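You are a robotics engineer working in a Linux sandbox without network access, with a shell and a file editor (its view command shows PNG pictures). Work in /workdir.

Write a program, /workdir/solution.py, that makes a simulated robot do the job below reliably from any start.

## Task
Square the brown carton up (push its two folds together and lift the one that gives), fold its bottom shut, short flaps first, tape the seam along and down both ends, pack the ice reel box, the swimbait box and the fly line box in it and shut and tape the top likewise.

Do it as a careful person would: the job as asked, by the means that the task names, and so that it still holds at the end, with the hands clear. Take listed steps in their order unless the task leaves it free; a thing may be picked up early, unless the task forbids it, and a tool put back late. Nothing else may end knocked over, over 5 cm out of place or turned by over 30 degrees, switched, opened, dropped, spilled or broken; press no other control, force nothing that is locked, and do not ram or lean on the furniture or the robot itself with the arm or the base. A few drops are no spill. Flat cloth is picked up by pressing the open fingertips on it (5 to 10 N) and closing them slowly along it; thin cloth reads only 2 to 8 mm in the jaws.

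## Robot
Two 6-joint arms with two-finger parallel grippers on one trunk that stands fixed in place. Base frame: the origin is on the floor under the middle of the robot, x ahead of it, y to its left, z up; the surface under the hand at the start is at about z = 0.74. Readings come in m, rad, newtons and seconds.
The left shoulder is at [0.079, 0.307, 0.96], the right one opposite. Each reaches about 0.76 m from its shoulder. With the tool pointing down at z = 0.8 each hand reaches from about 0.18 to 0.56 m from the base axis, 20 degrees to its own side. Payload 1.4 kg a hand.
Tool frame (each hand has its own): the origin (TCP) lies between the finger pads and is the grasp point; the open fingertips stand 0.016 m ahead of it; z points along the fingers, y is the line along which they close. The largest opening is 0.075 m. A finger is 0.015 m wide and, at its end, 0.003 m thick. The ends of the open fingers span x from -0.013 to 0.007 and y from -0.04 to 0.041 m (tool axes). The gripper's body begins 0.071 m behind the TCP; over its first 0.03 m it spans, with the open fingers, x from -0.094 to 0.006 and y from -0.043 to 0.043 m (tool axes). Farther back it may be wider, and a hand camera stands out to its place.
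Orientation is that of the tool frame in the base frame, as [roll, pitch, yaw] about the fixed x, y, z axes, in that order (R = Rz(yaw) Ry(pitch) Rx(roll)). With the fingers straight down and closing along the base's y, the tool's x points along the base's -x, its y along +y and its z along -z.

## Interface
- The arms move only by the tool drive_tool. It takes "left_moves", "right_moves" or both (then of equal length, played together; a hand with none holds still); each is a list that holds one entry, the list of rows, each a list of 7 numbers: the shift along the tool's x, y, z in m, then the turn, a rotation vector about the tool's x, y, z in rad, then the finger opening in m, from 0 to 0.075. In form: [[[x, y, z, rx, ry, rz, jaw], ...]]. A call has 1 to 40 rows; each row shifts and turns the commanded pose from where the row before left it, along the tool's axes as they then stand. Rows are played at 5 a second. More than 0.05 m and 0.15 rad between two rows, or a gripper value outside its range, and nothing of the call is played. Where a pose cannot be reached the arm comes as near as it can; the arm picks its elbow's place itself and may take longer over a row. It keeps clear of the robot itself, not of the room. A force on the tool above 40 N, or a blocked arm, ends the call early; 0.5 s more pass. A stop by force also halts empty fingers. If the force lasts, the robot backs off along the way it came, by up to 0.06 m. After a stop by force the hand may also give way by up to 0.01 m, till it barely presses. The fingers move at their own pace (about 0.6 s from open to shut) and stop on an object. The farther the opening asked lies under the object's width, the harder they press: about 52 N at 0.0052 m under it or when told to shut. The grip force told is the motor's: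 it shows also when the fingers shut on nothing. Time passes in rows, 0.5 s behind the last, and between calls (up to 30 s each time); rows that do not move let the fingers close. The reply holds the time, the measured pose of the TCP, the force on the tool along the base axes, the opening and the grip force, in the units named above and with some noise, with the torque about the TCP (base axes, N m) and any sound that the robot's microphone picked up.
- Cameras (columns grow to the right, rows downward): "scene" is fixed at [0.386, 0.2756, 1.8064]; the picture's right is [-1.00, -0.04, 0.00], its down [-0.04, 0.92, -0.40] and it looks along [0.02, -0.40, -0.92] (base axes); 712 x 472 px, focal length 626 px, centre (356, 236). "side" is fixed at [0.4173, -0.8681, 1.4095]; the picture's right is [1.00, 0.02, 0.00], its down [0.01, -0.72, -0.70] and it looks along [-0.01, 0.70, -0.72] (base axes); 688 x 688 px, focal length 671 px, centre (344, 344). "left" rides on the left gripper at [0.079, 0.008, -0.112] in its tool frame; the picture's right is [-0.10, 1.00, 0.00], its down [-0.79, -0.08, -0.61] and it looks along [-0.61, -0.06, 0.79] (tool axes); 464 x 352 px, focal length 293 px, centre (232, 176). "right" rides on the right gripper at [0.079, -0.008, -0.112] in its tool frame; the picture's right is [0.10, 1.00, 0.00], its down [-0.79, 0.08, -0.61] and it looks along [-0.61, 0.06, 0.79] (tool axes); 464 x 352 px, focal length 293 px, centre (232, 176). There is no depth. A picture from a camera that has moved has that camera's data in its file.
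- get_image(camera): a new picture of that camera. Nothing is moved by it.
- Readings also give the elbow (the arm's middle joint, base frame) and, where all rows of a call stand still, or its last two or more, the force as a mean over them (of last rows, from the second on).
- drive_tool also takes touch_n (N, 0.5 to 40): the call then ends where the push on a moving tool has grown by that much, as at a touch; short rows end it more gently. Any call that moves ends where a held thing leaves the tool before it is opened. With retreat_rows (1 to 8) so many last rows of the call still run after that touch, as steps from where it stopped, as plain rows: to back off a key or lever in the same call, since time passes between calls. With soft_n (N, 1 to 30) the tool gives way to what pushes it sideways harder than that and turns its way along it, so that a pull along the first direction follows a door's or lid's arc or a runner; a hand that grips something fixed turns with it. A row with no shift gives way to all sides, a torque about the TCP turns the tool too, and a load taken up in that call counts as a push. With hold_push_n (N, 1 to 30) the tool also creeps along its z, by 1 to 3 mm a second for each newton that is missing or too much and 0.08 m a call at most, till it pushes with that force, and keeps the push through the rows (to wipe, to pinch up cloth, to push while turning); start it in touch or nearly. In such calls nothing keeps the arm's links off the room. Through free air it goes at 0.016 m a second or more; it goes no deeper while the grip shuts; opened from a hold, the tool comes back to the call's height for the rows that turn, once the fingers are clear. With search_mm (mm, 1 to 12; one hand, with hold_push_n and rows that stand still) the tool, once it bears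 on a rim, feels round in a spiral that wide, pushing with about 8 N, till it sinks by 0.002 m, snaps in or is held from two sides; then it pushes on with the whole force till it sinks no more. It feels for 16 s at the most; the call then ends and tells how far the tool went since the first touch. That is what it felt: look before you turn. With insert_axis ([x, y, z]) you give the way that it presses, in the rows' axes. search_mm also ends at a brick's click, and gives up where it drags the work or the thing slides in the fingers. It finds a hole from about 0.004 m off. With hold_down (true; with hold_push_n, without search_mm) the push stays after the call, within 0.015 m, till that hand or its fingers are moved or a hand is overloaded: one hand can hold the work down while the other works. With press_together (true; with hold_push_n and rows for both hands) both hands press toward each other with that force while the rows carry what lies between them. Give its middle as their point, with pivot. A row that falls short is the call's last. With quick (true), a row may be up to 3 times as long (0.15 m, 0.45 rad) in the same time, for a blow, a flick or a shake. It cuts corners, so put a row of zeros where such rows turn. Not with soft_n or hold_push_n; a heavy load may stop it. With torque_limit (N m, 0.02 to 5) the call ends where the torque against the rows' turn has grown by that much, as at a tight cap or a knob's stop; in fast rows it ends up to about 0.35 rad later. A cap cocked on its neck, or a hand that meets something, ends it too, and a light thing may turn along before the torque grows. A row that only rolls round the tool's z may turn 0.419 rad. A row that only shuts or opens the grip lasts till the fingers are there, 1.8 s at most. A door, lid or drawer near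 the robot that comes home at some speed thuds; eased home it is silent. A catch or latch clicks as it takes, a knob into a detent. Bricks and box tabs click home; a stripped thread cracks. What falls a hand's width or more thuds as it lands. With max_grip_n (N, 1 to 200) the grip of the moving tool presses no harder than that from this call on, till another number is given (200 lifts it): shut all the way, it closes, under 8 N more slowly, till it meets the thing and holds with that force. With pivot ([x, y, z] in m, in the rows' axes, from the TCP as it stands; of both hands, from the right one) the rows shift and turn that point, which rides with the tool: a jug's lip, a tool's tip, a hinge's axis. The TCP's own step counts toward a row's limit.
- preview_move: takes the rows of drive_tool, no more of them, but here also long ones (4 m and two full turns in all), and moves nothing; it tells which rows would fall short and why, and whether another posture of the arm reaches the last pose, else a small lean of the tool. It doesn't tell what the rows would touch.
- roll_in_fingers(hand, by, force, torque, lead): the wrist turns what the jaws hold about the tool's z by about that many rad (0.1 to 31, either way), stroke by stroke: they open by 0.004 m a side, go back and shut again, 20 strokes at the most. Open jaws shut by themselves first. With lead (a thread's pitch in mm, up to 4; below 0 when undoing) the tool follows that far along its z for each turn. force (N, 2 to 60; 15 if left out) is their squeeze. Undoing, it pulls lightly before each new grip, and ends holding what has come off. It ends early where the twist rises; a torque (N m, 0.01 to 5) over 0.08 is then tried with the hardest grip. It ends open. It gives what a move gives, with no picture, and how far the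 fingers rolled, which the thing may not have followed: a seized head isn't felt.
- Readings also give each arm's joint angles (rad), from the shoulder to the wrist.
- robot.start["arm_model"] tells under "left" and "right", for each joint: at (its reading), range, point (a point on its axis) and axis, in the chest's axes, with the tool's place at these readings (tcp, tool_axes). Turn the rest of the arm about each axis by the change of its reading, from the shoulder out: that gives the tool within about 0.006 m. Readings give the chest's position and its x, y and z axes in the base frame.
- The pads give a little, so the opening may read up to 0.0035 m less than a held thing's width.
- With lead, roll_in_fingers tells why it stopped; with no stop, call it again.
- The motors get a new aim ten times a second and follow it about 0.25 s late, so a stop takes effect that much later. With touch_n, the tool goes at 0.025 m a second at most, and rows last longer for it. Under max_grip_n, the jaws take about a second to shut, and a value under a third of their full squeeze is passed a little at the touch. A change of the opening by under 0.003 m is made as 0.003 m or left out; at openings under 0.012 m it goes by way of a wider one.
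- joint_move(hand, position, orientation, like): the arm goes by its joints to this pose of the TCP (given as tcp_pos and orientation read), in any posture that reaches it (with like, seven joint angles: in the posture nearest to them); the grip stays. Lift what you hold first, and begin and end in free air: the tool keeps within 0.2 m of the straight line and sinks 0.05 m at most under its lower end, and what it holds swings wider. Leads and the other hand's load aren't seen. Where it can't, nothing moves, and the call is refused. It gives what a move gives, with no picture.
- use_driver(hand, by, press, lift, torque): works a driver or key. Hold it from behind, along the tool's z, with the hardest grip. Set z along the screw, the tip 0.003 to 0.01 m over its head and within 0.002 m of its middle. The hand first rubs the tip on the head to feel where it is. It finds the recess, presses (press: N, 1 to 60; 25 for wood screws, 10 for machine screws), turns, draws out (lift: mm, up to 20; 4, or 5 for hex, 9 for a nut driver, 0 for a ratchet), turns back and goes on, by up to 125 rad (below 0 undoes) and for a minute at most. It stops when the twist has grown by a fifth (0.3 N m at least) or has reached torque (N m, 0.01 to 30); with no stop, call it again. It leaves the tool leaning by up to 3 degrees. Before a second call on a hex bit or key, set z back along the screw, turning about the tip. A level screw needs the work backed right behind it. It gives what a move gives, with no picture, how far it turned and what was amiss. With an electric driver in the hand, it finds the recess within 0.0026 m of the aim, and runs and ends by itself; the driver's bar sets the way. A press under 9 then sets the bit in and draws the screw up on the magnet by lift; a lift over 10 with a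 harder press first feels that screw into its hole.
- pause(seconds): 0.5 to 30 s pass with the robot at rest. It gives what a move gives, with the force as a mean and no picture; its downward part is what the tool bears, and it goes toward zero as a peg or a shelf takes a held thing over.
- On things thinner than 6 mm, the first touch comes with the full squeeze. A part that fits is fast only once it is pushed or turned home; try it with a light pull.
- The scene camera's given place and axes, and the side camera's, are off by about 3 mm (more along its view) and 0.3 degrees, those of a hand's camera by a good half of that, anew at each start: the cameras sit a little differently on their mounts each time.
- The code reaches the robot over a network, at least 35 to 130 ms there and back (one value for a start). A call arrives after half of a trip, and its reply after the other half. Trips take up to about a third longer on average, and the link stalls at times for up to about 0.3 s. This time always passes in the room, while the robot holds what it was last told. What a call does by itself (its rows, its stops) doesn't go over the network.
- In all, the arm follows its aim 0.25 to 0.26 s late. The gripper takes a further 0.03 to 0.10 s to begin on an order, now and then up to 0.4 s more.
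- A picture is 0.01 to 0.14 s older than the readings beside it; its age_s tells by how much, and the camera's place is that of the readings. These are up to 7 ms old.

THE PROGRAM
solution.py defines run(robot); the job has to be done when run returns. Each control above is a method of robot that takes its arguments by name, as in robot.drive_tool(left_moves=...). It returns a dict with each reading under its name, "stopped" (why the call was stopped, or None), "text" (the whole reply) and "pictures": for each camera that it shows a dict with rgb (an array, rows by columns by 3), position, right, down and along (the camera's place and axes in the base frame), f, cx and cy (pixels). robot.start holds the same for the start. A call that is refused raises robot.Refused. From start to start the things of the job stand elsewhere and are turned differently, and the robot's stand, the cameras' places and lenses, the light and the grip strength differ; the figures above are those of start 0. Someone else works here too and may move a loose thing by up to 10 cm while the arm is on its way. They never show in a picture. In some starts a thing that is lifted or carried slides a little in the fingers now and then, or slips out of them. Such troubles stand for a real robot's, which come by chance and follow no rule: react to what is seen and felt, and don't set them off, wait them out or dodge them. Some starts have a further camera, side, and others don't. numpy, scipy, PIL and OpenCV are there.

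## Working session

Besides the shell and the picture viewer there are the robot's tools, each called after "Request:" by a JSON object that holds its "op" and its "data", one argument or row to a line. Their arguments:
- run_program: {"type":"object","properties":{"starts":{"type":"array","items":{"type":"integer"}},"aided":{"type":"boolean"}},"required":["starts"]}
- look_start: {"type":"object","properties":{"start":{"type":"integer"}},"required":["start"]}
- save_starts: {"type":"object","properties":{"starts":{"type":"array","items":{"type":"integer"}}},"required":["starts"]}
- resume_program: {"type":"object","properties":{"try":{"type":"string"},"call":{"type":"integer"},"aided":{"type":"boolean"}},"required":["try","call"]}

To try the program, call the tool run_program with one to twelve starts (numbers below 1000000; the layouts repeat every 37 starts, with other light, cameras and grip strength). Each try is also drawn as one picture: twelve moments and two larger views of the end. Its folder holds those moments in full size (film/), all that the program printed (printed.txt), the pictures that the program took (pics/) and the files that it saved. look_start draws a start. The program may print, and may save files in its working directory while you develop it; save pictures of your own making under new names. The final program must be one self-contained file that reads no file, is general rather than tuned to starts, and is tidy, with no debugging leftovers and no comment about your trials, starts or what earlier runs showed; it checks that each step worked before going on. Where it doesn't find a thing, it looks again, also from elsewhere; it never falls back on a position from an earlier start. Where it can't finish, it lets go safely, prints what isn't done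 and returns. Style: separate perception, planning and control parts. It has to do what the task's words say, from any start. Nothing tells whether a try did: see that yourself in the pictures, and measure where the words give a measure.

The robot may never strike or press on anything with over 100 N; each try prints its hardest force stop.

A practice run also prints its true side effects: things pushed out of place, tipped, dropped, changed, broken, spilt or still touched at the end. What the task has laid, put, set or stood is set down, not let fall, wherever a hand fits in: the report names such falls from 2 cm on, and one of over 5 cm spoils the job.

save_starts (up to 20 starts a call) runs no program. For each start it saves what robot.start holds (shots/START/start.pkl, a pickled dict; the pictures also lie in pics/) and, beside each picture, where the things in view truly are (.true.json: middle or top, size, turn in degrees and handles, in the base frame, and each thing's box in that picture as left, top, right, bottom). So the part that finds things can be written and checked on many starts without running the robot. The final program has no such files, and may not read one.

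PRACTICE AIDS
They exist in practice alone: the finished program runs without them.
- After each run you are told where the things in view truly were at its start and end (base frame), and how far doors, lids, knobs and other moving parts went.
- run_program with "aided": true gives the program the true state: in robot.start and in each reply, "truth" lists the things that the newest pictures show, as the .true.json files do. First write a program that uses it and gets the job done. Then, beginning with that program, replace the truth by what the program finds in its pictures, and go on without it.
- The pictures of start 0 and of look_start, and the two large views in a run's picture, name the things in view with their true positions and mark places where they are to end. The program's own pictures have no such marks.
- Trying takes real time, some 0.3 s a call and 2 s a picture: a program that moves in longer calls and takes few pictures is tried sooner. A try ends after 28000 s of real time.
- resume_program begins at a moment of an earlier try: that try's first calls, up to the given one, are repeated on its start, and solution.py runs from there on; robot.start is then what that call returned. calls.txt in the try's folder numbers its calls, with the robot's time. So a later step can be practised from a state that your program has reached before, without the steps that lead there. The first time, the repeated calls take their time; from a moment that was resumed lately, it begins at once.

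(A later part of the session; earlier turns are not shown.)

Request:
{"op": "run_program", "data": {
  "starts": [0,1,2,3,4,5],
  "aided": true
}}

```text
start 0: the program ran to its end; ended at 777 s after 455 calls; force stops 0; side effects: order lure on the floor; picture: runs/077_start0/film.png
truly, at the start (base frame, m): brown carton middle [0.421, -0.241, 0.742], turned -97.0 degrees; ice reel box middle [0.646, 0.127, 0.76], turned -164.0 degrees; brown carton inside top [0.376, -0.236, 0.818], turned -97.0 degrees; swimbait box middle [0.503, 0.061, 0.755], turned -95.0 degrees; fly line box middle [0.344, -0.005, 0.757], turned 53.0 degrees; brown carton front bottom flap middle [0.332, -0.231, 0.742], turned to 0.0 degrees (shut 90.0, open 0.0); brown carton left bottom flap middle [0.34, -0.196, 0.748], turned to 0.0 degrees (shut 90.0, open 0.0); brown carton back bottom flap middle [0.315, -0.38, 0.751], turned to 0.0 degrees (shut 90.0, open 0.0); brown carton left wall middle [0.425, -0.206, 0.748], turned to 2.0 degrees (shut 90.0, open 0.0); brown carton right bottom flap middle [0.314, -0.415, 0.744], turned to -0.0 degrees (shut 90.0, open 0.0); brown carton back wall middle [0.403, -0.39, 0.751], turned to 178.0 degrees (shut 90.0, open 0.0); brown carton right wall middle [0.399, -0.425, 0.744], turned to 2.0 degrees (shut 90.0, open 0.0); brown carton left top flap middle [0.509, -0.216, 0.748], turned to 0.0 degrees (shut 90.0, open 0.0); brown carton front top flap middle [0.509, -0.252, 0.742], turned to 0.0 degrees (shut 90.0, open 0.0); brown carton back top flap middle [0.491, -0.401, 0.751], turned to 0.0 degrees (shut 90.0, open 0.0); brown carton right top flap middle [0.483, -0.435, 0.744], turned to -0.0 degrees (shut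 90.0, open 0.0)
truly, at the end (base frame, m): brown carton middle [0.382, 0.226, 0.792], turned 158.0 degrees; ice reel box middle [0.388, 0.338, 0.767], turned 156.0 degrees; swimbait box middle [0.546, 0.68, 0.015], turned -120.0 degrees; fly line box middle [0.264, 0.308, 0.757], turned -110.0 degrees; brown carton right top flap middle [0.304, 0.34, 0.877], turned to -1.3 degrees (shut 90.0, open 0.0); brown carton back top flap middle [0.434, 0.371, 0.881], turned to -1.5 degrees (shut 90.0, open 0.0); brown carton right wall middle [0.305, 0.34, 0.792], turned to 87.5 degrees (shut 90.0, open 0.0); brown carton back wall middle [0.434, 0.37, 0.792], turned to 92.5 degrees (shut 90.0, open 0.0); brown carton left top flap middle [0.512, 0.256, 0.877], turned to 0.1 degrees (shut 90.0, open 0.0); brown carton front top flap middle [0.383, 0.226, 0.881], turned to 1.3 degrees (shut 90.0, open 0.0); carton leaflet middle [0.721, -0.251, 0.873], turned -74.0 degrees; brown carton left wall middle [0.512, 0.256, 0.792], turned to 87.5 degrees (shut 90.0, open 0.0); brown carton front bottom flap middle [0.397, 0.261, 0.742], turned to 90.2 degrees (shut 90.0, open 0.0); brown carton left bottom flap middle [0.476, 0.269, 0.746], turned to 89.9 degrees (shut 90.0, open 0.0)
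truly, parts that move: brown carton front bottom flap turns from 90 (shut) to 0 (open) degrees: 0 at the start, 0 to 90.3 on the way, 90.2 at the end; brown carton left bottom flap turns from 90 (shut) to 0 (open) degrees: 0 at the start, -5.3 to 150.4 on the way, 89.9 at the end; brown carton back bottom flap turns from 90 (shut) to 0 (open) degrees: 0 at the start, 0 to 90.4 on the way, 90.2 at the end; brown carton left wall turns from 90 (shut) to 0 (open) degrees: 2 at the start, 2 to 135 on the way, 87.5 at the end; brown carton right bottom flap turns from 90 (shut) to 0 (open) degrees: -0 at the start, -0 to 152.4 on the way, 89.9 at the end; brown carton back wall turns from 90 (shut) to 0 (open) degrees: 178 at the start, 45 to 178 on the way, 92.5 at the end; brown carton right wall turns from 90 (shut) to 0 (open) degrees: 2 at the start, 2 to 135 on the way, 87.5 at the end; brown carton left top flap turns from 90 (shut) to 0 (open) degrees: 0 at the start, 0 to 1.5 on the way, 0.1 at the end
trying again: the swimbait box is not where it was
trying again: left hand out of reach, approached as far as the arm can: row 1 (row 1: the arm can't take that pose from this posture; short by 0.0 m and 0.14 rad)
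FAILED 9 packing the ice reel box Stuck('the ice reel box is nowhere to be seen') search:2285<f:2871<find_anew:2307<locate:2302<f:2871<recover:2441

start 1: the program ran to its end; ended at 1434 s after 610 calls; force stops 1, the hardest at 44 N; side effects: none; picture: runs/077_start1/film.png
truly, at the start (base frame, m): brown carton middle [0.393, -0.163, 0.742], turned -74.0 degrees; ice reel box middle [0.383, 0.038, 0.76], turned 133.0 degrees; brown carton inside top [0.35, -0.175, 0.818], turned -74.0 degrees; swimbait box middle [0.361, 0.17, 0.755], turned 70.0 degrees; fly line box middle [0.556, 0.131, 0.757], turned 63.0 degrees; brown carton back bottom flap middle [0.349, -0.331, 0.751], turned to 0.0 degrees (shut 90.0, open 0.0); brown carton back wall middle [0.434, -0.307, 0.751], turned to 178.0 degrees (shut 90.0, open 0.0); brown carton front bottom flap middle [0.308, -0.187, 0.742], turned to 0.0 degrees (shut 90.0, open 0.0); brown carton right bottom flap middle [0.362, -0.364, 0.744], turned to -0.0 degrees (shut 90.0, open 0.0); brown carton right wall middle [0.444, -0.341, 0.744], turned to 2.0 degrees (shut 90.0, open 0.0); brown carton left bottom flap middle [0.302, -0.152, 0.748], turned to 0.0 degrees (shut 90.0, open 0.0); brown carton left wall middle [0.383, -0.129, 0.748], turned to 2.0 degrees (shut 90.0, open 0.0); brown carton back top flap middle [0.52, -0.282, 0.751], turned to 0.0 degrees (shut 90.0, open 0.0); brown carton front top flap middle [0.479, -0.138, 0.742], turned to 0.0 degrees (shut 90.0, open 0.0); brown carton right top flap middle [0.525, -0.317, 0.744], turned to -0.0 degrees (shut 90.0, open 0.0); brown carton left top flap middle [0.465, -0.106, 0.748], turned to 0.0 degrees (shut 90.0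, open 0.0)
truly, at the end (base frame, m): brown carton middle [0.509, 0.104, 0.903], turned 167.0 degrees; brown carton inside top [0.505, 0.083, 0.817], turned 167.0 degrees; swimbait box middle [0.419, 0.251, 0.755], turned 162.0 degrees; fly line box middle [0.336, 0.326, 0.766], turned -168.0 degrees; brown carton right top flap middle [0.417, 0.23, 0.854], turned to -4.1 degrees (shut 90.0, open 0.0); brown carton right wall middle [0.402, 0.15, 0.83], turned to 87.4 degrees (shut 90.0, open 0.0); brown carton front top flap middle [0.528, 0.187, 0.929], turned to 0.1 degrees (shut 90.0, open 0.0); red tape gun middle [0.467, -0.548, 0.769], turned 34.0 degrees; brown carton right bottom flap middle [0.43, 0.099, 0.815], turned to 89.9 degrees (shut 90.0, open 0.0); brown carton back top flap middle [0.531, 0.231, 0.781], turned to -1.4 degrees (shut 90.0, open 0.0); brown carton front bottom flap middle [0.501, 0.067, 0.852], turned to 90.2 degrees (shut 90.0, open 0.0); carton leaflet middle [0.804, -0.244, 0.873], turned -93.0 degrees; brown carton back wall middle [0.513, 0.148, 0.756], turned to 92.6 degrees (shut 90.0, open 0.0); brown carton back bottom flap middle [0.5, 0.09, 0.778], turned to 90.2 degrees (shut 90.0, open 0.0); brown carton left bottom flap middle [0.573, 0.066, 0.818], turned to 89.9 degrees (shut 90.0, open 0.0); brown carton left top flap middle [0.637, 0.181, 0.854], turned to 1.3 degrees (shut 90.0, open 0.0)
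truly, parts that move: brown carton back bottom flap turns from 90 (shut) to 0 (open) degrees: 0 at the start, 0 to 90.3 on the way, 90.2 at the end; brown carton back wall turns from 90 (shut) to 0 (open) degrees: 178 at the start, 45 to 178 on the way, 92.6 at the end; brown carton front bottom flap turns from 90 (shut) to 0 (open) degrees: 0 at the start, 0 to 90.3 on the way, 90.2 at the end; brown carton right bottom flap turns from 90 (shut) to 0 (open) degrees: -0 at the start, -0 to 149.2 on the way, 89.9 at the end; brown carton right wall turns from 90 (shut) to 0 (open) degrees: 2 at the start, 2 to 135 on the way, 87.4 at the end; brown carton left bottom flap turns from 90 (shut) to 0 (open) degrees: 0 at the start, -5.2 to 149.1 on the way, 89.9 at the end; brown carton left wall turns from 90 (shut) to 0 (open) degrees: 2 at the start, 2 to 135 on the way, 87.4 at the end; brown carton back top flap turns from 90 (shut) to 0 (open) degrees: 0 at the start, -12.4 to 3.1 on the way, -1.4 at the end
trying again: the fly line box is not where it was
trying again: stopped in row 19 (left hand): the force on the tool passed its limit at 44 N (the readings are from after the stop); the commanded pose is now the measured one
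trying again: the fly line box is not where it was
trying again: the brown carton is not where it was
trying again: the brown carton is not where it was
FAILED 10 packing the fly line box Stuck('too many attempts have failed') achieve:2416<pack:2778<run:2974

start 2: the program ran to its end; ended at 188 s after 101 calls; force stops 0; side effects: none; picture: runs/077_start2/film.png
truly, at the start (base frame, m): brown carton middle [0.327, -0.194, 0.742], turned -59.0 degrees; ice reel box middle [0.359, 0.145, 0.76], turned -146.0 degrees; brown carton inside top [0.289, -0.216, 0.818], turned -59.0 degrees; swimbait box middle [0.218, 0.112, 0.755], turned -65.0 degrees; fly line box middle [0.562, 0.115, 0.757], turned -133.0 degrees; brown carton left wall middle [0.309, -0.163, 0.748], turned to 2.0 degrees (shut 90.0, open 0.0); brown carton left bottom flap middle [0.237, -0.207, 0.748], turned to 0.0 degrees (shut 90.0, open 0.0); brown carton left top flap middle [0.382, -0.12, 0.748], turned to 0.0 degrees (shut 90.0, open 0.0); brown carton front bottom flap middle [0.251, -0.239, 0.742], turned to 0.0 degrees (shut 90.0, open 0.0); brown carton front top flap middle [0.404, -0.148, 0.742], turned to 0.0 degrees (shut 90.0, open 0.0); brown carton back wall middle [0.404, -0.322, 0.751], turned to 178.0 degrees (shut 90.0, open 0.0); brown carton back bottom flap middle [0.328, -0.368, 0.751], turned to 0.0 degrees (shut 90.0, open 0.0); brown carton back top flap middle [0.481, -0.277, 0.751], turned to 0.0 degrees (shut 90.0, open 0.0); brown carton right wall middle [0.423, -0.352, 0.744], turned to 2.0 degrees (shut 90.0, open 0.0); brown carton right bottom flap middle [0.35, -0.396, 0.744], turned to -0.0 degrees (shut 90.0, open 0.0);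 brown carton right top flap middle [0.495, -0.309, 0.744], turned to -0.0 degrees (shut 90.0, open 0.0)
truly, at the end (base frame, m): ice reel box middle [0.393, 0.223, 0.76], turned 125.0 degrees; brown carton inside top [0.289, -0.216, 0.818], turned -59.0 degrees; swimbait box middle [0.218, 0.112, 0.755], turned -65.0 degrees; fly line box middle [0.564, 0.113, 0.757], turned -132.0 degrees; brown carton back bottom flap middle [0.328, -0.368, 0.751], turned to 0.0 degrees (shut 90.0, open 0.0); red tape gun middle [0.364, -0.546, 0.769], turned 10.0 degrees; brown carton right bottom flap middle [0.35, -0.396, 0.744], turned to -0.0 degrees (shut 90.0, open 0.0); brown carton back wall middle [0.404, -0.322, 0.751], turned to 178.0 degrees (shut 90.0, open 0.0); brown carton right wall middle [0.423, -0.352, 0.744], turned to 2.0 degrees (shut 90.0, open 0.0); brown carton front bottom flap middle [0.251, -0.239, 0.742], turned to 0.0 degrees (shut 90.0, open 0.0); brown carton left bottom flap middle [0.237, -0.207, 0.748], turned to 0.0 degrees (shut 90.0, open 0.0)
truly, parts that move: brown carton left wall turns from 90 (shut) to 0 (open) degrees: 2 at the start, 2 to 2 on the way, 2 at the end; brown carton left bottom flap turns from 90 (shut) to 0 (open) degrees: 0 at the start, 0 to 0 on the way, 0 at the end; brown carton left top flap turns from 90 (shut) to 0 (open) degrees: 0 at the start, 0 to 0 on the way, 0 at the end; brown carton front bottom flap turns from 90 (shut) to 0 (open) degrees: 0 at the start, 0 to 0 on the way, 0 at the end; brown carton front top flap turns from 90 (shut) to 0 (open) degrees: 0 at the start, 0 to 0 on the way, 0 at the end; brown carton back wall turns from 90 (shut) to 0 (open) degrees: 178 at the start, 178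 to 178 on the way, 178 at the end; brown carton back bottom flap turns from 90 (shut) to 0 (open) degrees: 0 at the start, 0 to 0 on the way, 0 at the end; brown carton back top flap turns from 90 (shut) to 0 (open) degrees: 0 at the start, 0 to 0 on the way, 0 at the end
trying again: the fly line box is not where it was
trying again: the grip has missed the fly line box
trying again: the grip has missed the fly line box
trying again: the grip has missed the fly line box
FAILED 1 making room Stuck('too many attempts have failed') achieve:2416<make_room:2510<run:2974

start 3: the program ran to its end; ended at 310 s after 168 calls; force stops 0; side effects: none; picture: runs/077_start3/film.png
truly, at the start (base frame, m): brown carton middle [0.522, -0.019, 0.742], turned -105.0 degrees; ice reel box middle [0.389, 0.238, 0.76], turned 14.0 degrees; brown carton inside top [0.479, -0.007, 0.818], turned -105.0 degrees; swimbait box middle [0.551, 0.292, 0.755], turned -155.0 degrees; fly line box middle [0.743, 0.189, 0.757], turned 152.0 degrees; brown carton back bottom flap middle [0.396, -0.14, 0.751], turned to 0.0 degrees (shut 90.0, open 0.0); brown carton right bottom flap middle [0.391, -0.175, 0.744], turned to -0.0 degrees (shut 90.0, open 0.0); brown carton front bottom flap middle [0.436, 0.005, 0.742], turned to 0.0 degrees (shut 90.0, open 0.0); brown carton left bottom flap middle [0.449, 0.038, 0.748], turned to 0.0 degrees (shut 90.0, open 0.0); brown carton back wall middle [0.482, -0.163, 0.751], turned to 178.0 degrees (shut 90.0, open 0.0); brown carton right wall middle [0.472, -0.197, 0.744], turned to 2.0 degrees (shut 90.0, open 0.0); brown carton left wall middle [0.531, 0.015, 0.748], turned to 2.0 degrees (shut 90.0, open 0.0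); brown carton back top flap middle [0.567, -0.187, 0.751], turned to 0.0 degrees (shut 90.0, open 0.0); brown carton right top flap middle [0.554, -0.22, 0.744], turned to -0.0 degrees (shut 90.0, open 0.0); brown carton front top flap middle [0.607, -0.043, 0.742], turned to 0.0 degrees (shut 90.0, open 0.0); brown carton left top flap middle [0.613, -0.008, 0.748], turned to 0.0 degrees (shut 90.0, open 0.0)
truly, at the end (base frame, m): brown carton middle [0.488, -0.143, 0.866], turned 141.0 degrees; ice reel box middle [0.389, 0.238, 0.76], turned 14.0 degrees; brown carton inside top [0.44, -0.203, 0.911], turned 141.0 degrees; swimbait box middle [0.551, 0.292, 0.755], turned -155.0 degrees; fly line box middle [0.743, 0.189, 0.757], turned 152.0 degrees; brown carton back bottom flap middle [0.387, -0.259, 0.955], turned to 0.0 degrees (shut 90.0, open 0.0); brown carton back wall middle [0.387, -0.259, 0.866], turned to 92.6 degrees (shut 90.0, open 0.0); brown carton back top flap middle [0.387, -0.259, 0.778], turned to 0.1 degrees (shut 90.0, open 0.0); brown carton right bottom flap middle [0.377, -0.154, 0.928], turned to 67.6 degrees (shut 90.0, open 0.0); brown carton left bottom flap middle [0.496, -0.245, 0.914], turned to 89.4 degrees (shut 90.0, open 0.0); red tape gun middle [0.514, -0.396, 0.769], turned 10.0 degrees
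truly, parts that move: brown carton back bottom flap turns from 90 (shut) to 0 (open) degrees: 0 at the start, 0 to 0 on the way, 0 at the end; brown carton right bottom flap turns from 90 (shut) to 0 (open) degrees: -0 at the start, -0.4 to 117.2 on the way, 67.6 at the end; brown carton front bottom flap turns from 90 (shut) to 0 (open) degrees: 0 at the start, 0 to 0.3 on the way, 0.2 at the end; brown carton left bottom flap turns from 90 (shut) to 0 (open) degrees: 0 at the start, -5.3 to 148.1 on the way, 89.4 at the end; brown carton back wall turns from 90 (shut) to 0 (open) degrees: 178 at the start, 45 to 178 on the way, 92.6 at the end; brown carton right wall turns from 90 (shut) to 0 (open) degrees: 2 at the start, 2 to 135 on the way, 87.4 at the end; brown carton left wall turns from 90 (shut) to 0 (open) degrees: 2 at the start, 2 to 135 on the way, 87.4 at the end; brown carton back top flap turns from 90 (shut) to 0 (open) degrees: 0 at the start, 0 to 0.1 on the way, 0.1 at the end
trying again: the arms find no way to crease a short flap
trying again: the arms find no way to crease a short flap
trying again: the arms find no way to crease a short flap
trying again: the arms find no way to crease a short flap
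FAILED 5 folding the bottom's short flaps Stuck('too many attempts have failed') achieve:2416<shut_shorts:2627<run:2974

start 4: the program ran to its end; ended at 237 s after 131 calls; force stops 1, the hardest at 40 N; side effects: none; picture: runs/077_start4/film.png
truly, at the start (base frame, m): brown carton middle [0.342, -0.228, 0.742], turned -72.0 degrees; ice reel box middle [0.275, -0.032, 0.76], turned 180.0 degrees; brown carton inside top [0.299, -0.242, 0.818], turned -72.0 degrees; swimbait box middle [0.41, 0.169, 0.755], turned -56.0 degrees; fly line box middle [0.445, 0.015, 0.757], turned 175.0 degrees; brown carton back bottom flap middle [0.303, -0.398, 0.751], turned to 0.0 degrees (shut 90.0, open 0.0); brown carton back wall middle [0.388, -0.371, 0.751], turned to 178.0 degrees (shut 90.0, open 0.0); brown carton front bottom flap middle [0.257, -0.255, 0.742], turned to 0.0 degrees (shut 90.0, open 0.0); brown carton right bottom flap middle [0.318, -0.43, 0.744], turned to -0.0 degrees (shut 90.0, open 0.0); brown carton right wall middle [0.399, -0.404, 0.744], turned to 2.0 degrees (shut 90.0, open 0.0); brown carton left bottom flap middle [0.25, -0.221, 0.748], turned to 0.0 degrees (shut 90.0, open 0.0); brown carton left wall middle [0.331, -0.195, 0.748], turned to 2.0 degrees (shut 90.0, open 0.0); brown carton back top flap middle [0.472, -0.343, 0.751], turned to 0.0 degrees (shut 90.0, open 0.0); brown carton front top flap middle [0.426, -0.201, 0.742], turned to 0.0 degrees (shut 90.0, open 0.0); brown carton right top flap middle [0.479, -0.378, 0.744], turned to -0.0 degrees (shut 90.0, open 0.0); brown carton left top flap middle [0.412, -0.169, 0.748], turned to 0.0 degrees (shut 90.0, open 0.0)
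truly, at the end (base frame, m): brown carton middle [0.392, -0.053, 0.742], turned -109.0 degrees; ice reel box middle [0.3, 0.243, 0.76], turned 120.0 degrees; brown carton inside top [0.35, -0.038, 0.818], turned -109.0 degrees; swimbait box middle [0.452, 0.198, 0.755], turned 4.0 degrees; fly line box middle [0.401, 0.297, 0.757], turned 175.0 degrees; brown carton right top flap middle [0.436, -0.19, 0.818], turned to -0.0 degrees (shut 90.0, open 0.0); brown carton right wall middle [0.355, -0.163, 0.819], turned to 86.8 degrees (shut 90.0, open 0.0); brown carton back top flap middle [0.474, -0.089, 0.895], turned to 0.0 degrees (shut 90.0, open 0.0); brown carton back wall middle [0.39, -0.06, 0.895], turned to 93.2 degrees (shut 90.0, open 0.0); carton leaflet middle [0.703, -0.217, 0.873], turned -72.0 degrees; brown carton front top flap middle [0.477, -0.081, 0.742], turned to 0.0 degrees (shut 90.0, open 0.0); brown carton right bottom flap middle [0.275, -0.135, 0.818], turned to 0.0 degrees (shut 90.0, open 0.0); brown carton back bottom flap middle [0.306, -0.032, 0.895], turned to 0.0 degrees (shut 90.0, open 0.0); brown carton left top flap middle [0.507, 0.022, 0.819], turned to 1.2 degrees (shut 90.0, open 0.0); brown carton front bottom flap middle [0.308, -0.024, 0.742], turned to 0.1 degrees (shut 90.0, open 0.0); red tape gun middle [0.414, -0.596, 0.769], turned 10.0 degrees
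truly, parts that move: brown carton back bottom flap turns from 90 (shut) to 0 (open) degrees: 0 at the start, 0 to 0 on the way, 0 at the end; brown carton back wall turns from 90 (shut) to 0 (open) degrees: 178 at the start, 45 to 178 on the way, 93.2 at the end; brown carton front bottom flap turns from 90 (shut) to 0 (open) degrees: 0 at the start, 0 to 0.1 on the way, 0.1 at the end; brown carton right bottom flap turns from 90 (shut) to 0 (open) degrees: -0 at the start, -0 to -0 on the way, 0 at the end; brown carton right wall turns from 90 (shut) to 0 (open) degrees: 2 at the start, 2 to 135 on the way, 86.8 at the end; brown carton left bottom flap turns from 90 (shut) to 0 (open) degrees: 0 at the start, 0 to 0 on the way, -0 at the end; brown carton left wall turns from 90 (shut) to 0 (open) degrees: 2 at the start, 2 to 135 on the way, 86.8 at the end; brown carton back top flap turns from 90 (shut) to 0 (open) degrees: 0 at the start, 0 to 0 on the way, 0 at the end
trying again: stopped in row 24 (right hand): the force on the tool passed its limit at 40 N (the readings are from after the stop); the commanded pose is now the measured one
FAILED 3 squaring the carton up Stuck('the brown carton is nowhere to be seen') search:2285<f:2871<find_anew:2307<locate:2302<f:2871<recover:2441

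start 5: the program ran to its end; ended at 775 s after 446 calls; force stops 2, the hardest at 49 N; side effects: none; picture: runs/077_start5/film.png
truly, at the start (base frame, m): brown carton middle [0.411, -0.037, 0.742], turned -76.0 degrees; ice reel box middle [0.404, 0.22, 0.76], turned -75.0 degrees; brown carton inside top [0.367, -0.048, 0.818], turned -76.0 degrees; swimbait box middle [0.392, 0.356, 0.755], turned 152.0 degrees; fly line box middle [0.561, 0.262, 0.757], turned 23.0 degrees; brown carton left bottom flap middle [0.32, -0.024, 0.748], turned to 0.0 degrees (shut 90.0, open 0.0); brown carton front bottom flap middle [0.325, -0.059, 0.742], turned to 0.0 degrees (shut 90.0, open 0.0); brown carton left wall middle [0.402, -0.003, 0.748], turned to 2.0 degrees (shut 90.0, open 0.0); brown carton back bottom flap middle [0.362, -0.205, 0.751], turned to 0.0 degrees (shut 90.0, open 0.0); brown carton left top flap middle [0.484, 0.018, 0.748], turned to 0.0 degrees (shut 90.0, open 0.0); brown carton back wall middle [0.448, -0.183, 0.751], turned to 178.0 degrees (shut 90.0, open 0.0); brown carton right bottom flap middle [0.374, -0.238, 0.744], turned to -0.0 degrees (shut 90.0, open 0.0); brown carton front top flap middle [0.497, -0.015, 0.742], turned to 0.0 degrees (shut 90.0, open 0.0); brown carton right wall middle [0.456, -0.217, 0.744], turned to 2.0 degrees (shut 90.0, open 0.0); brown carton back top flap middle [0.534, -0.161, 0.751], turned to 0.0 degrees (shut 90.0, open 0.0); brown carton right top flap middle [0.539, -0.196, 0.744], turned to -0.0 degrees (shut 90.0, open 0.0)
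truly, at the end (base frame, m): brown carton middle [0.516, 0.051, 0.792], turned -171.0 degrees; ice reel box middle [0.493, 0.173, 0.767], turned 9.0 degrees; swimbait box middle [0.392, 0.356, 0.755], turned 152.0 degrees; fly line box middle [0.559, 0.177, 0.79], turned 9.0 degrees; red tape gun middle [0.412, -0.475, 0.769], turned 34.0 degrees; brown carton back top flap middle [0.49, 0.203, 0.881], turned to -1.1 degrees (shut 90.0, open 0.0); brown carton right top flap middle [0.39, 0.11, 0.877], turned to -4.0 degrees (shut 90.0, open 0.0); brown carton back wall middle [0.49, 0.202, 0.792], turned to 91.2 degrees (shut 90.0, open 0.0); brown carton right wall middle [0.392, 0.11, 0.792], turned to 88.8 degrees (shut 90.0, open 0.0); brown carton right bottom flap middle [0.43, 0.116, 0.746], turned to 89.9 degrees (shut 90.0, open 0.0); brown carton back bottom flap middle [0.496, 0.165, 0.742], turned to 90.2 degrees (shut 90.0, open 0.0); brown carton front top flap middle [0.516, 0.05, 0.881], turned to -1.2 degrees (shut 90.0, open 0.0); brown carton left top flap middle [0.614, 0.143, 0.877], turned to -0.9 degrees (shut 90.0, open 0.0); carton leaflet middle [0.728, -0.041, 0.873], turned -92.0 degrees; brown carton front bottom flap middle [0.51, 0.089, 0.742], turned to 90.2 degrees (shut 90.0, open 0.0); brown carton left wall middle [0.614, 0.143, 0.792], turned to 88.8 degrees (shut 90.0, open 0.0)
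truly, parts that move: brown carton left bottom flap turns from 90 (shut) to 0 (open) degrees: 0 at the start, -5.2 to 152.5 on the way, 89.9 at the end; brown carton front bottom flap turns from 90 (shut) to 0 (open) degrees: 0 at the start, 0 to 90.4 on the way, 90.2 at the end; brown carton left wall turns from 90 (shut) to 0 (open) degrees: 2 at the start, 2 to 135 on the way, 88.8 at the end; brown carton back bottom flap turns from 90 (shut) to 0 (open) degrees: 0 at the start, -1.5 to 90.4 on the way, 90.2 at the end; brown carton left top flap turns from 90 (shut) to 0 (open) degrees: 0 at the start, -4 to 4.5 on the way, -0.9 at the end; brown carton back wall turns from 90 (shut) to 0 (open) degrees: 178 at the start, 45 to 178 on the way, 91.2 at the end; brown carton right bottom flap turns from 90 (shut) to 0 (open) degrees: -0 at the start, -0 to 152.3 on the way, 89.9 at the end; brown carton front top flap turns from 90 (shut) to 0 (open) degrees: 0 at the start, -10.8 to 2.3 on the way, -1.2 at the end
trying again: the fly line box is not where it was
trying again: stopped in row 19 (left hand): the force on the tool passed its limit at 49 N (the readings are from after the stop); the commanded pose is now the measured one
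FAILED 10 packing the fly line box Stuck('the fly line box is nowhere to be seen') search:2285<f:2871<find_anew:2307<locate:2302<f:2871<recover:2441
```

```bash
cd /workdir && wc -l src/* && cat src/70_job*
```

```text
   122 src/10_geometry.py
    88 src/20_arm.py
   200 src/22_shapes.py
   115 src/25_clearance.py
   196 src/30_vision.py
   282 src/32_finding.py
   143 src/40_scene.py
    80 src/42_plan_looks.py
   118 src/43_plan_flat.py
   186 src/44_plan_flaps.py
   112 src/45_plan_carry.py
   118 src/46_plan_items.py
    74 src/47_plan_gun.py
   121 src/48_plan_tape.py
    88 src/49_plan_places.py
   167 src/60_rig.py
   166 src/62_lookout.py
   440 src/70_job.py
  2816 total
# ----------------------------------------------------------------------------------------------
# Control: the job, step by step
# ----------------------------------------------------------------------------------------------

class Job:
    def __init__(self, robot):
        self.scene = Scene()
        self.rig = Rig(robot, self.scene)
        self.lookout = Lookout(self.rig)
        self.squaring_place = self.squaring_worth = self.gun_home = self.taken_from = None
        self.gun_taken, self.taped, self.packed = False, False, {}

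    def steps(self):
        return [("finding the things", self.survey),
                ("making room", self.make_room),
                ("laying the carton straight", self.lay_straight),
                ("squaring the carton up", self.square_up),
                ("standing the carton bottom up", self.stand_up),
                ("folding the bottom's short flaps", self.shut_shorts),
                ("folding the bottom's long flaps", self.shut_longs),
                ("taping the bottom", self.seal),
                ("turning the carton over", self.turn_over),
                *[("packing the " + name, functools.partial(self.pack, name)) for name in PACKING],
                ("folding the top's short flaps", self.shut_shorts),
                ("folding the top's long flaps", self.shut_longs),
                ("taping the top", self.seal),
                ("putting the tape gun back", self.return_gun)]

    def achieve(self, done, act, attempts=4):
        """Act until a check is passed; after a mishap, back out and take stock before going on."""
        for _ in range(attempts):
            try:
                if done():
                    return
                act()
            except Mishap as mishap:
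                print("trying again:", mishap)
                self.recover()
        if not done():
            raise Stuck("too many attempts have failed")

    def clear_hands(self):
        """Back out of the work, lay down what is held and draw the arms back."""
        rig = self.rig
        for _ in range(3):
            with contextlib.suppress(Mishap):
                for hand in HANDS:
                    rig.withdraw(hand)
                for hand, (name, _) in list(rig.held.items()):
                    if name == GUN:
                        self.lay_gun(self.taken_from)
                    else:
                        self.set_down(hand, self.taken_from)
                return rig.rest(*HANDS)

    def recover(self):
        self.clear_hands()
        views, fallen = self.lookout.views(), self.rig.fallen
        for name in [CARTON, GUN, *ITEMS]:
            if name in fallen and name in ITEMS and self.lookout.sees_inside("left", name):
                self.note_packed(name)
            elif name in fallen:
                self.lookout.find_anew(name, views)
            elif name in self.scene.things:
                self.lookout.locate(name, views)
            fallen.discard(name)

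    def approach(self, name, goals, opening=None):
        """Bring hands to poses near a thing and look again. Gives the small shift that the new look asks for."""
        before = self.scene.things[name].frame
        for hand, goal in goals.items():
            self.rig.travel(hand, goal, opening[hand] if isinstance(opening, dict) else opening)
        now = self.lookout.locate(name, self.lookout.views(*goals)).frame
        distance, angle = gap(before, now)
        if distance > 0.015 or angle > 6 * DEG:
            raise Mishap(f"the {name} is not where it was")
        return now @ inverse(before)

    def survey(self):
        self.lookout.survey()
        self.gun_home = self.scene.things[GUN].frame

    # Boxes

    def take(self, name, hand, grip):
        rig, box = self.rig, self.scene.things[name]
        tool = self.approach(name, {hand: shifted(box.frame @ grip, HOVER * Z)}, OPEN) @ box.frame @ grip
        rig.follow({hand: [shifted(tool, 0.03 * Z), tool]}, 0.08)
        rig.set_fingers(hand, 0, force=12, rows=6)
        if abs(rig.gap(hand) - width_in(box, grip) + 0.002) > 0.006:
            rig.set_fingers(hand, OPEN)
            raise Mishap(f"the grip has missed the {name}")
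        rig.held[hand], self.taken_from = (name, grip), tool @ inverse(grip)
        rig.follow({hand: [shifted(tool, 0.025 * Z)]}, 0.08)

    def transfer(self, name, goals):
        try:
            hand, grip, goal = plan_transfer(self.scene, name, goals)
        except Mishap:
            return self.pull(name)
        self.take(name, hand, grip)
        self.set_down(hand, goal)

    def set_down(self, hand, goal):
        rig, (name, grip) = self.rig, self.rig.held[hand]
        rig.travel(hand, shifted(goal @ grip, 0.025 * Z))
        rig.follow({hand: [shifted(goal @ grip, -0.001 * Z)]}, 0.05)
        rig.release(hand)
        rig.set_fingers(hand, OPEN)
        self.scene.put(at(self.scene.things[name], goal))
        rig.follow({hand: [shifted(goal @ grip, HOVER * Z)]})
        self.lookout.locate(name, self.lookout.views(hand))

    def pull(self, name):
        stroke = plan_pull(self.scene, name)
        stroke = stroke.moved(self.approach(name, {stroke.hand: stroke.tools[0]}, 0))
        self.rig.play(stroke, speed=0.06)
        box = self.scene.things[name]
        self.scene.put(at(box, shifted(box.frame, stroke.tools[-1, :3, 3] - stroke.tools[0, :3, 3])))
        self.lookout.inspect(name, [stroke.hand])

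    def make_room(self):
        scene = self.scene
        self.squaring_place, self.squaring_worth = plan_squaring_place(scene.without(*ITEMS))
        sweep = between(scene.carton.place() @ FLAT_MIDDLE, self.squaring_place @ FLAT_MIDDLE, np.linspace(0, 1, 6))
        packing = packing_places(scene.without(*ITEMS))[0]
        needed = [WORK_AREA, Block(packing, (0.26, 0.19, 0.3))] + [Block(frame, np.add(FLAT_SIZE, 0.04)) for frame in sweep]

        def is_clear(name):
            box = scene.things[name]
            return min(block.distance(apply(box.frame, box.solids[0].rim(0, 0.02))).min() for block in needed) > -0.012

        for name in sorted(ITEMS, key=lambda name: -scene.things[name].frame[1, 3]):
            self.achieve(lambda: is_clear(name), lambda: self.transfer(name, parking_spots(scene, name, needed)))

    # The flat carton

    def lay_straight(self):
        def lies_straight():
            place, enough = self.scene.carton.place(), min(0.15, 0.7 * self.squaring_worth)
            distance, angle = gap(place, self.squaring_place)
            return (distance < 0.012 and angle < 3 * DEG or squaring_worths(self.scene, place[None])[0] > enough
                    and stand_up_worth(self.scene, place) > enough)

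        self.achieve(lies_straight, lambda: self.slide(lying(self.squaring_place, FLAT)), attempts=7)

    def slide(self, goal):
        strokes, reached = plan_slide(self.scene, goal)
        shift = self.approach(CARTON, {stroke.hand: stroke.tools[0] for stroke in strokes}, 0)
        self.rig.play(*[stroke.moved(shift) for stroke in strokes], speed=0.06)
        self.scene.put(at(self.scene.carton, shift @ reached))
        self.lookout.locate(CARTON, self.lookout.views(*HANDS))

    def square_up(self):
        self.achieve(lambda: abs(self.scene.carton.lean) < 12 * DEG, self.square)

    def square(self):
        rig, carton = self.rig, self.scene.carton
        squaring = Squaring(carton.place(), carton.lean + SHUT)
        self.approach(CARTON, squaring.beside(0.035), {"left": 0, "right": OPEN})
        squaring.place = self.scene.carton.place()
        rig.follow({hand: [squaring.beside(0.015)[hand], tool] for hand, tool in squaring.beside(-0.006).items()}, 0.05)
        squaring.levels = {hand: np.clip(apply(rig.at(hand), point)[2] - TABLE, -0.006, 0.004)
                           for hand, point in (("left", TIP), ("right", PAD_EDGE))}
        rig.play(*squaring.lift(), speed=0.05)
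        rig.follow({"right": [squaring.steady()]}, 0.04)
        rig.follow({"left": [squaring.prop(0.014, 0.01), squaring.prop(0.09, 0.12)]})
        rig.follow({"right": squaring.overbend()}, 0.04)
        rig.pause(8)
        rig.follow({"right": squaring.release()}, 0.06)
        self.scene.put(Carton(-5 * DEG, frame=lying(squaring.place, 85 * DEG)))
        self.lookout.inspect(CARTON, HANDS)

    # Moving the carton

    def stand_up(self):
        self.achieve(lambda: self.scene.carton.stands(), self.tip_up, attempts=6)

    def tip_up(self):
        if planned_worth(plan_stand_up, self.scene) < 2 * LEAST:
            self.squeeze_carry(lying_places(self.scene)[:12])
        self.pinch_carry(*plan_stand_up(self.scene)[1:])

    def clasp(self, clasp, shift):
        self.rig.follow({clasp.hand: shift @ clasp.tools}, 0.06)
        self.rig.set_fingers(clasp.hand, clasp.shut, clasp.force, rows=5)
        if self.rig.gap(clasp.hand) < BOARD / 3:
            raise Mishap("the grip has missed the flap")

    def unclasp(self, clasp):
        self.rig.set_fingers(clasp.hand, min(max(clasp.opening, self.rig.gap(clasp.hand) + 0.02), OPEN), rows=3)

    def pinch_carry(self, hand, grip, hover, way):
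        rig, carton = self.rig, self.scene.carton
        rig.make_way(hand, way @ grip)
        clasp = Clasp(hand, [carton.frame @ hover, carton.frame @ grip])
        self.clasp(clasp, self.approach(CARTON, {hand: clasp.tools[0]}, clasp.opening))
        rig.follow({hand: way[:-1] @ grip}, 0.08, 0.45)
        rig.follow({hand: way[-1:] @ grip}, 0.04)
        self.unclasp(clasp)
        self.scene.put(at(carton, way[-1]))
        rig.follow({hand: [way[-1] @ hover]})
        self.lookout.inspect(CARTON)

    def bring_to(self, places, distance=0.018, angle=6 * DEG):
        """Slide the standing carton to one of the first of these poses: by a free flap, or else by two walls."""
        scene, goals = self.scene, self.scene.carton.resting(places[:12])

        def is_there():
            scene.put(scene.carton.like(goals[0]))
            distances, angles = gap(scene.carton.frame, goals)
            return np.any((distances < distance) & (angles < angle))

        def slide():
            try:
                plan = plan_pinch(scene, goals)[1:]
            except Mishap:
                return self.slide(goals[0])
            self.pinch_carry(*plan)

        with contextlib.suppress(Stuck):
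            self.achieve(is_there, slide, attempts=3)

    def turn_over(self):
        self.scene.put(self.scene.carton.other_end())
        self.taped = False
        self.achieve(lambda: self.scene.carton.stands(), self.roll, attempts=6)

    def roll(self):
        self.bring_to(rolling_places(self.scene), 0.025, 8 * DEG)
        self.squeeze_carry(rolling_places(self.scene, 1)[:80:4])

    def squeeze_carry(self, goals):
        scene = self.scene
        _, strokes, goal = plan_squeeze(scene, goals)
        shift = self.approach(CARTON, {stroke.hand: stroke.tools[0] for stroke in strokes}, OPEN)
        self.rig.play(*[stroke.moved(shift) for stroke in strokes], speed=0.05, spin=0.3)
        unmoved = scene.carton
        scene.put(at(unmoved, shift @ goal))
        self.lookout.inspect(CARTON, HANDS, unmoved)

    # Flaps

    def shut_shorts(self):
        def is_square():
            return abs(self.scene.carton.lean) < 4 * DEG + 0.2 * self.scene.carton.upper[:2].max()

        self.achieve(is_square, self.tuck)
        for index in SHORTS:
            self.achieve(lambda: self.scene.carton.upper[index] > FOLDED, lambda: self.fold(index))
            self.achieve(lambda: self.scene.carton.upper[index] > 82 * DEG, lambda: self.crease(index))

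    def shut_longs(self):
        for index in LONGS:
            self.achieve(lambda: self.scene.carton.upper[index] > 35 * DEG, lambda: self.fold(index))

    def tuck(self):
        self.bring_to(taping_places(self.scene))
        rig, (clasps, ways) = self.rig, plan_tuck(self.scene)
        shift = self.approach(CARTON, {clasp.hand: clasp.tools[0] for clasp in clasps}, PINCH_OPENING)
        for clasp in clasps:
            self.clasp(clasp, shift)
        rig.follow({hand: shift @ way[:-3] for hand, way in ways.items()}, 0.04, 0.3)
        rig.pause(4)
        rig.follow({hand: shift @ way[-3:-1] for hand, way in ways.items()}, 0.04, 0.3)
        for clasp in clasps:
            self.unclasp(clasp)
        rig.follow({hand: shift @ way[-1:] for hand, way in ways.items()}, 0.06)
        self.scene.put(self.scene.carton.changed(lean=0.3 * self.scene.carton.lean))
        self.lookout.inspect_flaps(clasps[0].hand, [0], SPRINGS_TO * TUCK)

    def fold(self, index):
        self.bring_to(taping_places(self.scene))
        rig, fold = self.rig, plan_fold(self.scene, index)
        shift = self.approach(CARTON, fold.comes, 0)
        rig.play(*[stroke.moved(shift) for stroke in fold.strokes], speed=0.04, spin=0.4)
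        rig.pause(4)
        back = int(SPRINGS_TO * len(fold.strokes[0].tools))
        rig.follow({stroke.hand: shift @ [*stroke.tools[:back - 1:-1], fold.leaves[stroke.hand]] for stroke in fold.strokes}, 0.06)
        self.lookout.inspect_flaps(fold.strokes[0].hand, [index], SPRINGS_TO * BENDS[index])

    def crease(self, index):
        """Folded card springs back, so a short flap is pinched far down against its wall for a while."""
        self.bring_to(taping_places(self.scene))
        clasp = plan_straddle(self.scene, index)
        shift = self.approach(CARTON, {clasp.hand: clasp.tools[0]}, clasp.opening)
        self.clasp(clasp, shift)
        self.rig.pause(9)
        self.unclasp(clasp)
        self.rig.follow({clasp.hand: shift @ clasp.tools[::-1]}, 0.08)
        self.lookout.inspect_flaps(clasp.hand, [index], SHUT)

    # The tape gun

    def take_gun(self, grip):
        rig, gun = self.rig, self.scene.things[GUN]
        tool = self.approach(GUN, {"right": shifted(gun.frame @ grip, GUN_HOVER * Z)}, GUN_OPENING) @ gun.frame @ grip
        rig.follow({"right": [shifted(tool, 0.03 * Z), tool]}, 0.08, still=1)
        rig.set_fingers("right", 0, rows=5)
        if abs(rig.gap("right") - width_in(gun, grip)) > 0.004:
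            rig.set_fingers("right", GUN_OPENING)
            raise Mishap("the grip has missed the " + GUN)
        rig.held["right"], self.taken_from = (GUN, grip), tool @ inverse(grip)
        if not self.gun_taken:
            self.gun_home, self.gun_taken = self.taken_from, True
        rig.follow({"right": [tool, shifted(tool, 0.03 * Z)]}, 0.06)

    def lay_gun(self, goal):
        rig, tool = self.rig, goal @ self.rig.held["right"][1]
        rig.travel("right", shifted(tool, 0.03 * Z))
        rig.follow({"right": [tool]}, 0.04)
        rig.release("right")
        rig.follow({"right": [tool]}, 0.04)
        rig.set_fingers("right", GUN_OPENING)
        self.scene.put(at(self.scene.things[GUN], goal))
        rig.follow({"right": [shifted(tool, GUN_HOVER * Z)]})
        if goal[2, 2] > 0.99:
            self.lookout.locate(GUN, self.lookout.views("right"))

    def shift_gun(self, goals):
        """Lay the gun down at one of these poses; one that has fallen over is righted first."""
        fallen_over = quarters_over(self.scene.things[GUN].frame) != 0
        grip, goal = plan_gun_shift(self.scene, righting_poses(self.scene) if fallen_over else goals)
        self.take_gun(grip)
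        self.lay_gun(goal)
        if fallen_over:
            self.rig.rest("right")
            self.lookout.find_anew(GUN, [self.lookout.look_over("right", *goal[:2, 3])] + self.lookout.views())

    def fetch_gun(self, grip):
        """The grip for taping is mostly out of reach, so the gun is first laid down turned."""
        scene = self.scene
        self.achieve(lambda: gun_worth(scene, scene.things[GUN].frame, grip)[0] > 2 * LEAST,
                     lambda: self.shift_gun(gun_stands(scene, self.gun_home, grip)), attempts=7)
        self.take_gun(grip)

    def return_gun(self):
        def is_home():
            distance, angle = gap(self.scene.things[GUN].frame, self.gun_home)
            return distance < 0.03 and angle < 18 * DEG

        self.achieve(is_home, lambda: self.shift_gun(gun_spots(self.scene, around(self.gun_home, 0.016, 12 * DEG), 0.003)[::5]),
                     attempts=7)
        self.rig.rest(*HANDS)

    # Taping

    def seal(self):
        self.achieve(lambda: self.taped, self.tape, attempts=5)

    def tape(self):
        self.shut_longs()
        self.bring_to(taping_places(self.scene))
        rig, taping = self.rig, Taping(self.scene)
        self.fetch_gun(taping.grip)
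        rig.travel("right", shifted(taping.stroke("start").tools[0], 0.04 * Z))
        taping = Taping(self.scene, [self.lookout.inspect_load("right", from_aside=True)])
        rig.follow({"right": taping.stroke("start").tools[:1]}, 0.06)
        self.begin_strip(taping)
        self.end_strip(taping)
        self.taped = True
        self.lay_gun(self.taken_from)
        self.taped = self.lookout.inspect_tape()

    def begin_strip(self, taping):
        """The left hand shuts the long flaps and holds them till the tape is up one end and over the corner."""
        rig = self.rig
        self.approach(CARTON, {"left": taping.pressed(0, [OVER_FLAPS], [0]).tools[0]}, OPEN)
        for opening, height, push in ((OPEN, 0.04, 0), (0.06, 0.028, 5), (0.04, 0.013, 10), (HOLD_OPENING, 0, HOLD_PUSHES[0])):
            rig.openings["left"] = opening
            rig.play(taping.pressed(0, [height], [push]), speed=0.04, still=1)
        if taping.left_over_top(0, rig.at("left")) > 0.01:
            raise Mishap("the long flaps do not shut")
        self.scene.put(self.scene.carton.folded(range(4), SHUT))
        if self.lookout.read_flaps(self.lookout.views("left"), LONGS) < 60 * DEG:
            raise Mishap("a long flap has slipped past the fingers")
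        leaving = taping.pressed(0, [0, OVER_FLAPS], [0, 0])
        rig.heard.clear()
        rig.play(taping.stroke("start"), speed=0.035, still=2)
        if "rip" not in "".join(rig.heard):
            raise Mishap("the tape has not taken hold")
        self.lookout.glance(CARTON, self.lookout.views("left"))
        rig.play(taping.stroke("corner"), speed=0.035)
        rig.play(leaving, speed=0.08)
        self.lookout.glance(CARTON, self.lookout.views("left"))
        rig.rest("left")

    def end_strip(self, taping):
        rig = self.rig
        rig.play(taping.stroke("seam"), speed=0.04)
        rig.travel("left", taping.pressed(1, [OVER_TOP], [0]).tools[0], HOLD_OPENING)
        self.lookout.glance(CARTON, self.lookout.views("left"))
        rig.play(taping.pressed(1, [0, 0], [0, HOLD_PUSHES[1]]), speed=0.05)
        rig.play(*taping.backed("end"), speed=0.03)
        rig.play(*taping.backed("cut"), speed=0.03, spin=0.25)
        rig.play(taping.pressed(1, [0, OVER_TOP], [0, 0]), speed=0.08)
        rig.rest("left")

    # Packing

    def pack(self, name):
        self.achieve(lambda: name in self.packed, lambda: self.put_in(name), attempts=6)

    def put_in(self, name):
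        rig, scene = self.rig, self.scene
        self.bring_to(packing_places(scene), 0.025, 10 * DEG)
        level = FLOOR + (max(self.packed.values()) if len(self.packed) == 2 else 0)
        try:
            _, hand, grip, way = plan_packing(scene, name, level)
        except Mishap:
            return self.transfer(name, packing_stands(scene, name, level))
        self.take(name, hand, grip)
        way = self.approach(CARTON, {hand: way[0] @ grip}) @ way
        tools = way @ self.lookout.inspect_load(hand)
        rig.follow({hand: tools}, 0.06, still=1)
        rig.release(hand)
        rig.set_fingers(hand, rig.gap(hand) + 0.008)
        rig.follow({hand: tools[::-1]}, 0.08)
        if not self.lookout.sees_inside(hand, name):
            rig.fallen.add(name)
            raise Mishap(f"the {name} is not in the carton")
        self.note_packed(name)

    def note_packed(self, name):
        box = self.scene.things.pop(name)
        self.packed[name] = 2 * box.solids[0].half[np.abs(box.frame[2, :3]).argmax()]


def run(robot):
    job = Job(robot)
    steps = job.steps()
    for index, (_, step) in enumerate(steps):
        try:
            step()
        except (Stuck, Mishap) as trouble:
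            print(f"Giving up: {trouble}. Not done:", ", ".join(name for name, _ in steps[index:]) + ".")
            with contextlib.suppress(Stuck):
                job.clear_hands()
            return
    print("The carton is packed and taped shut.")
```

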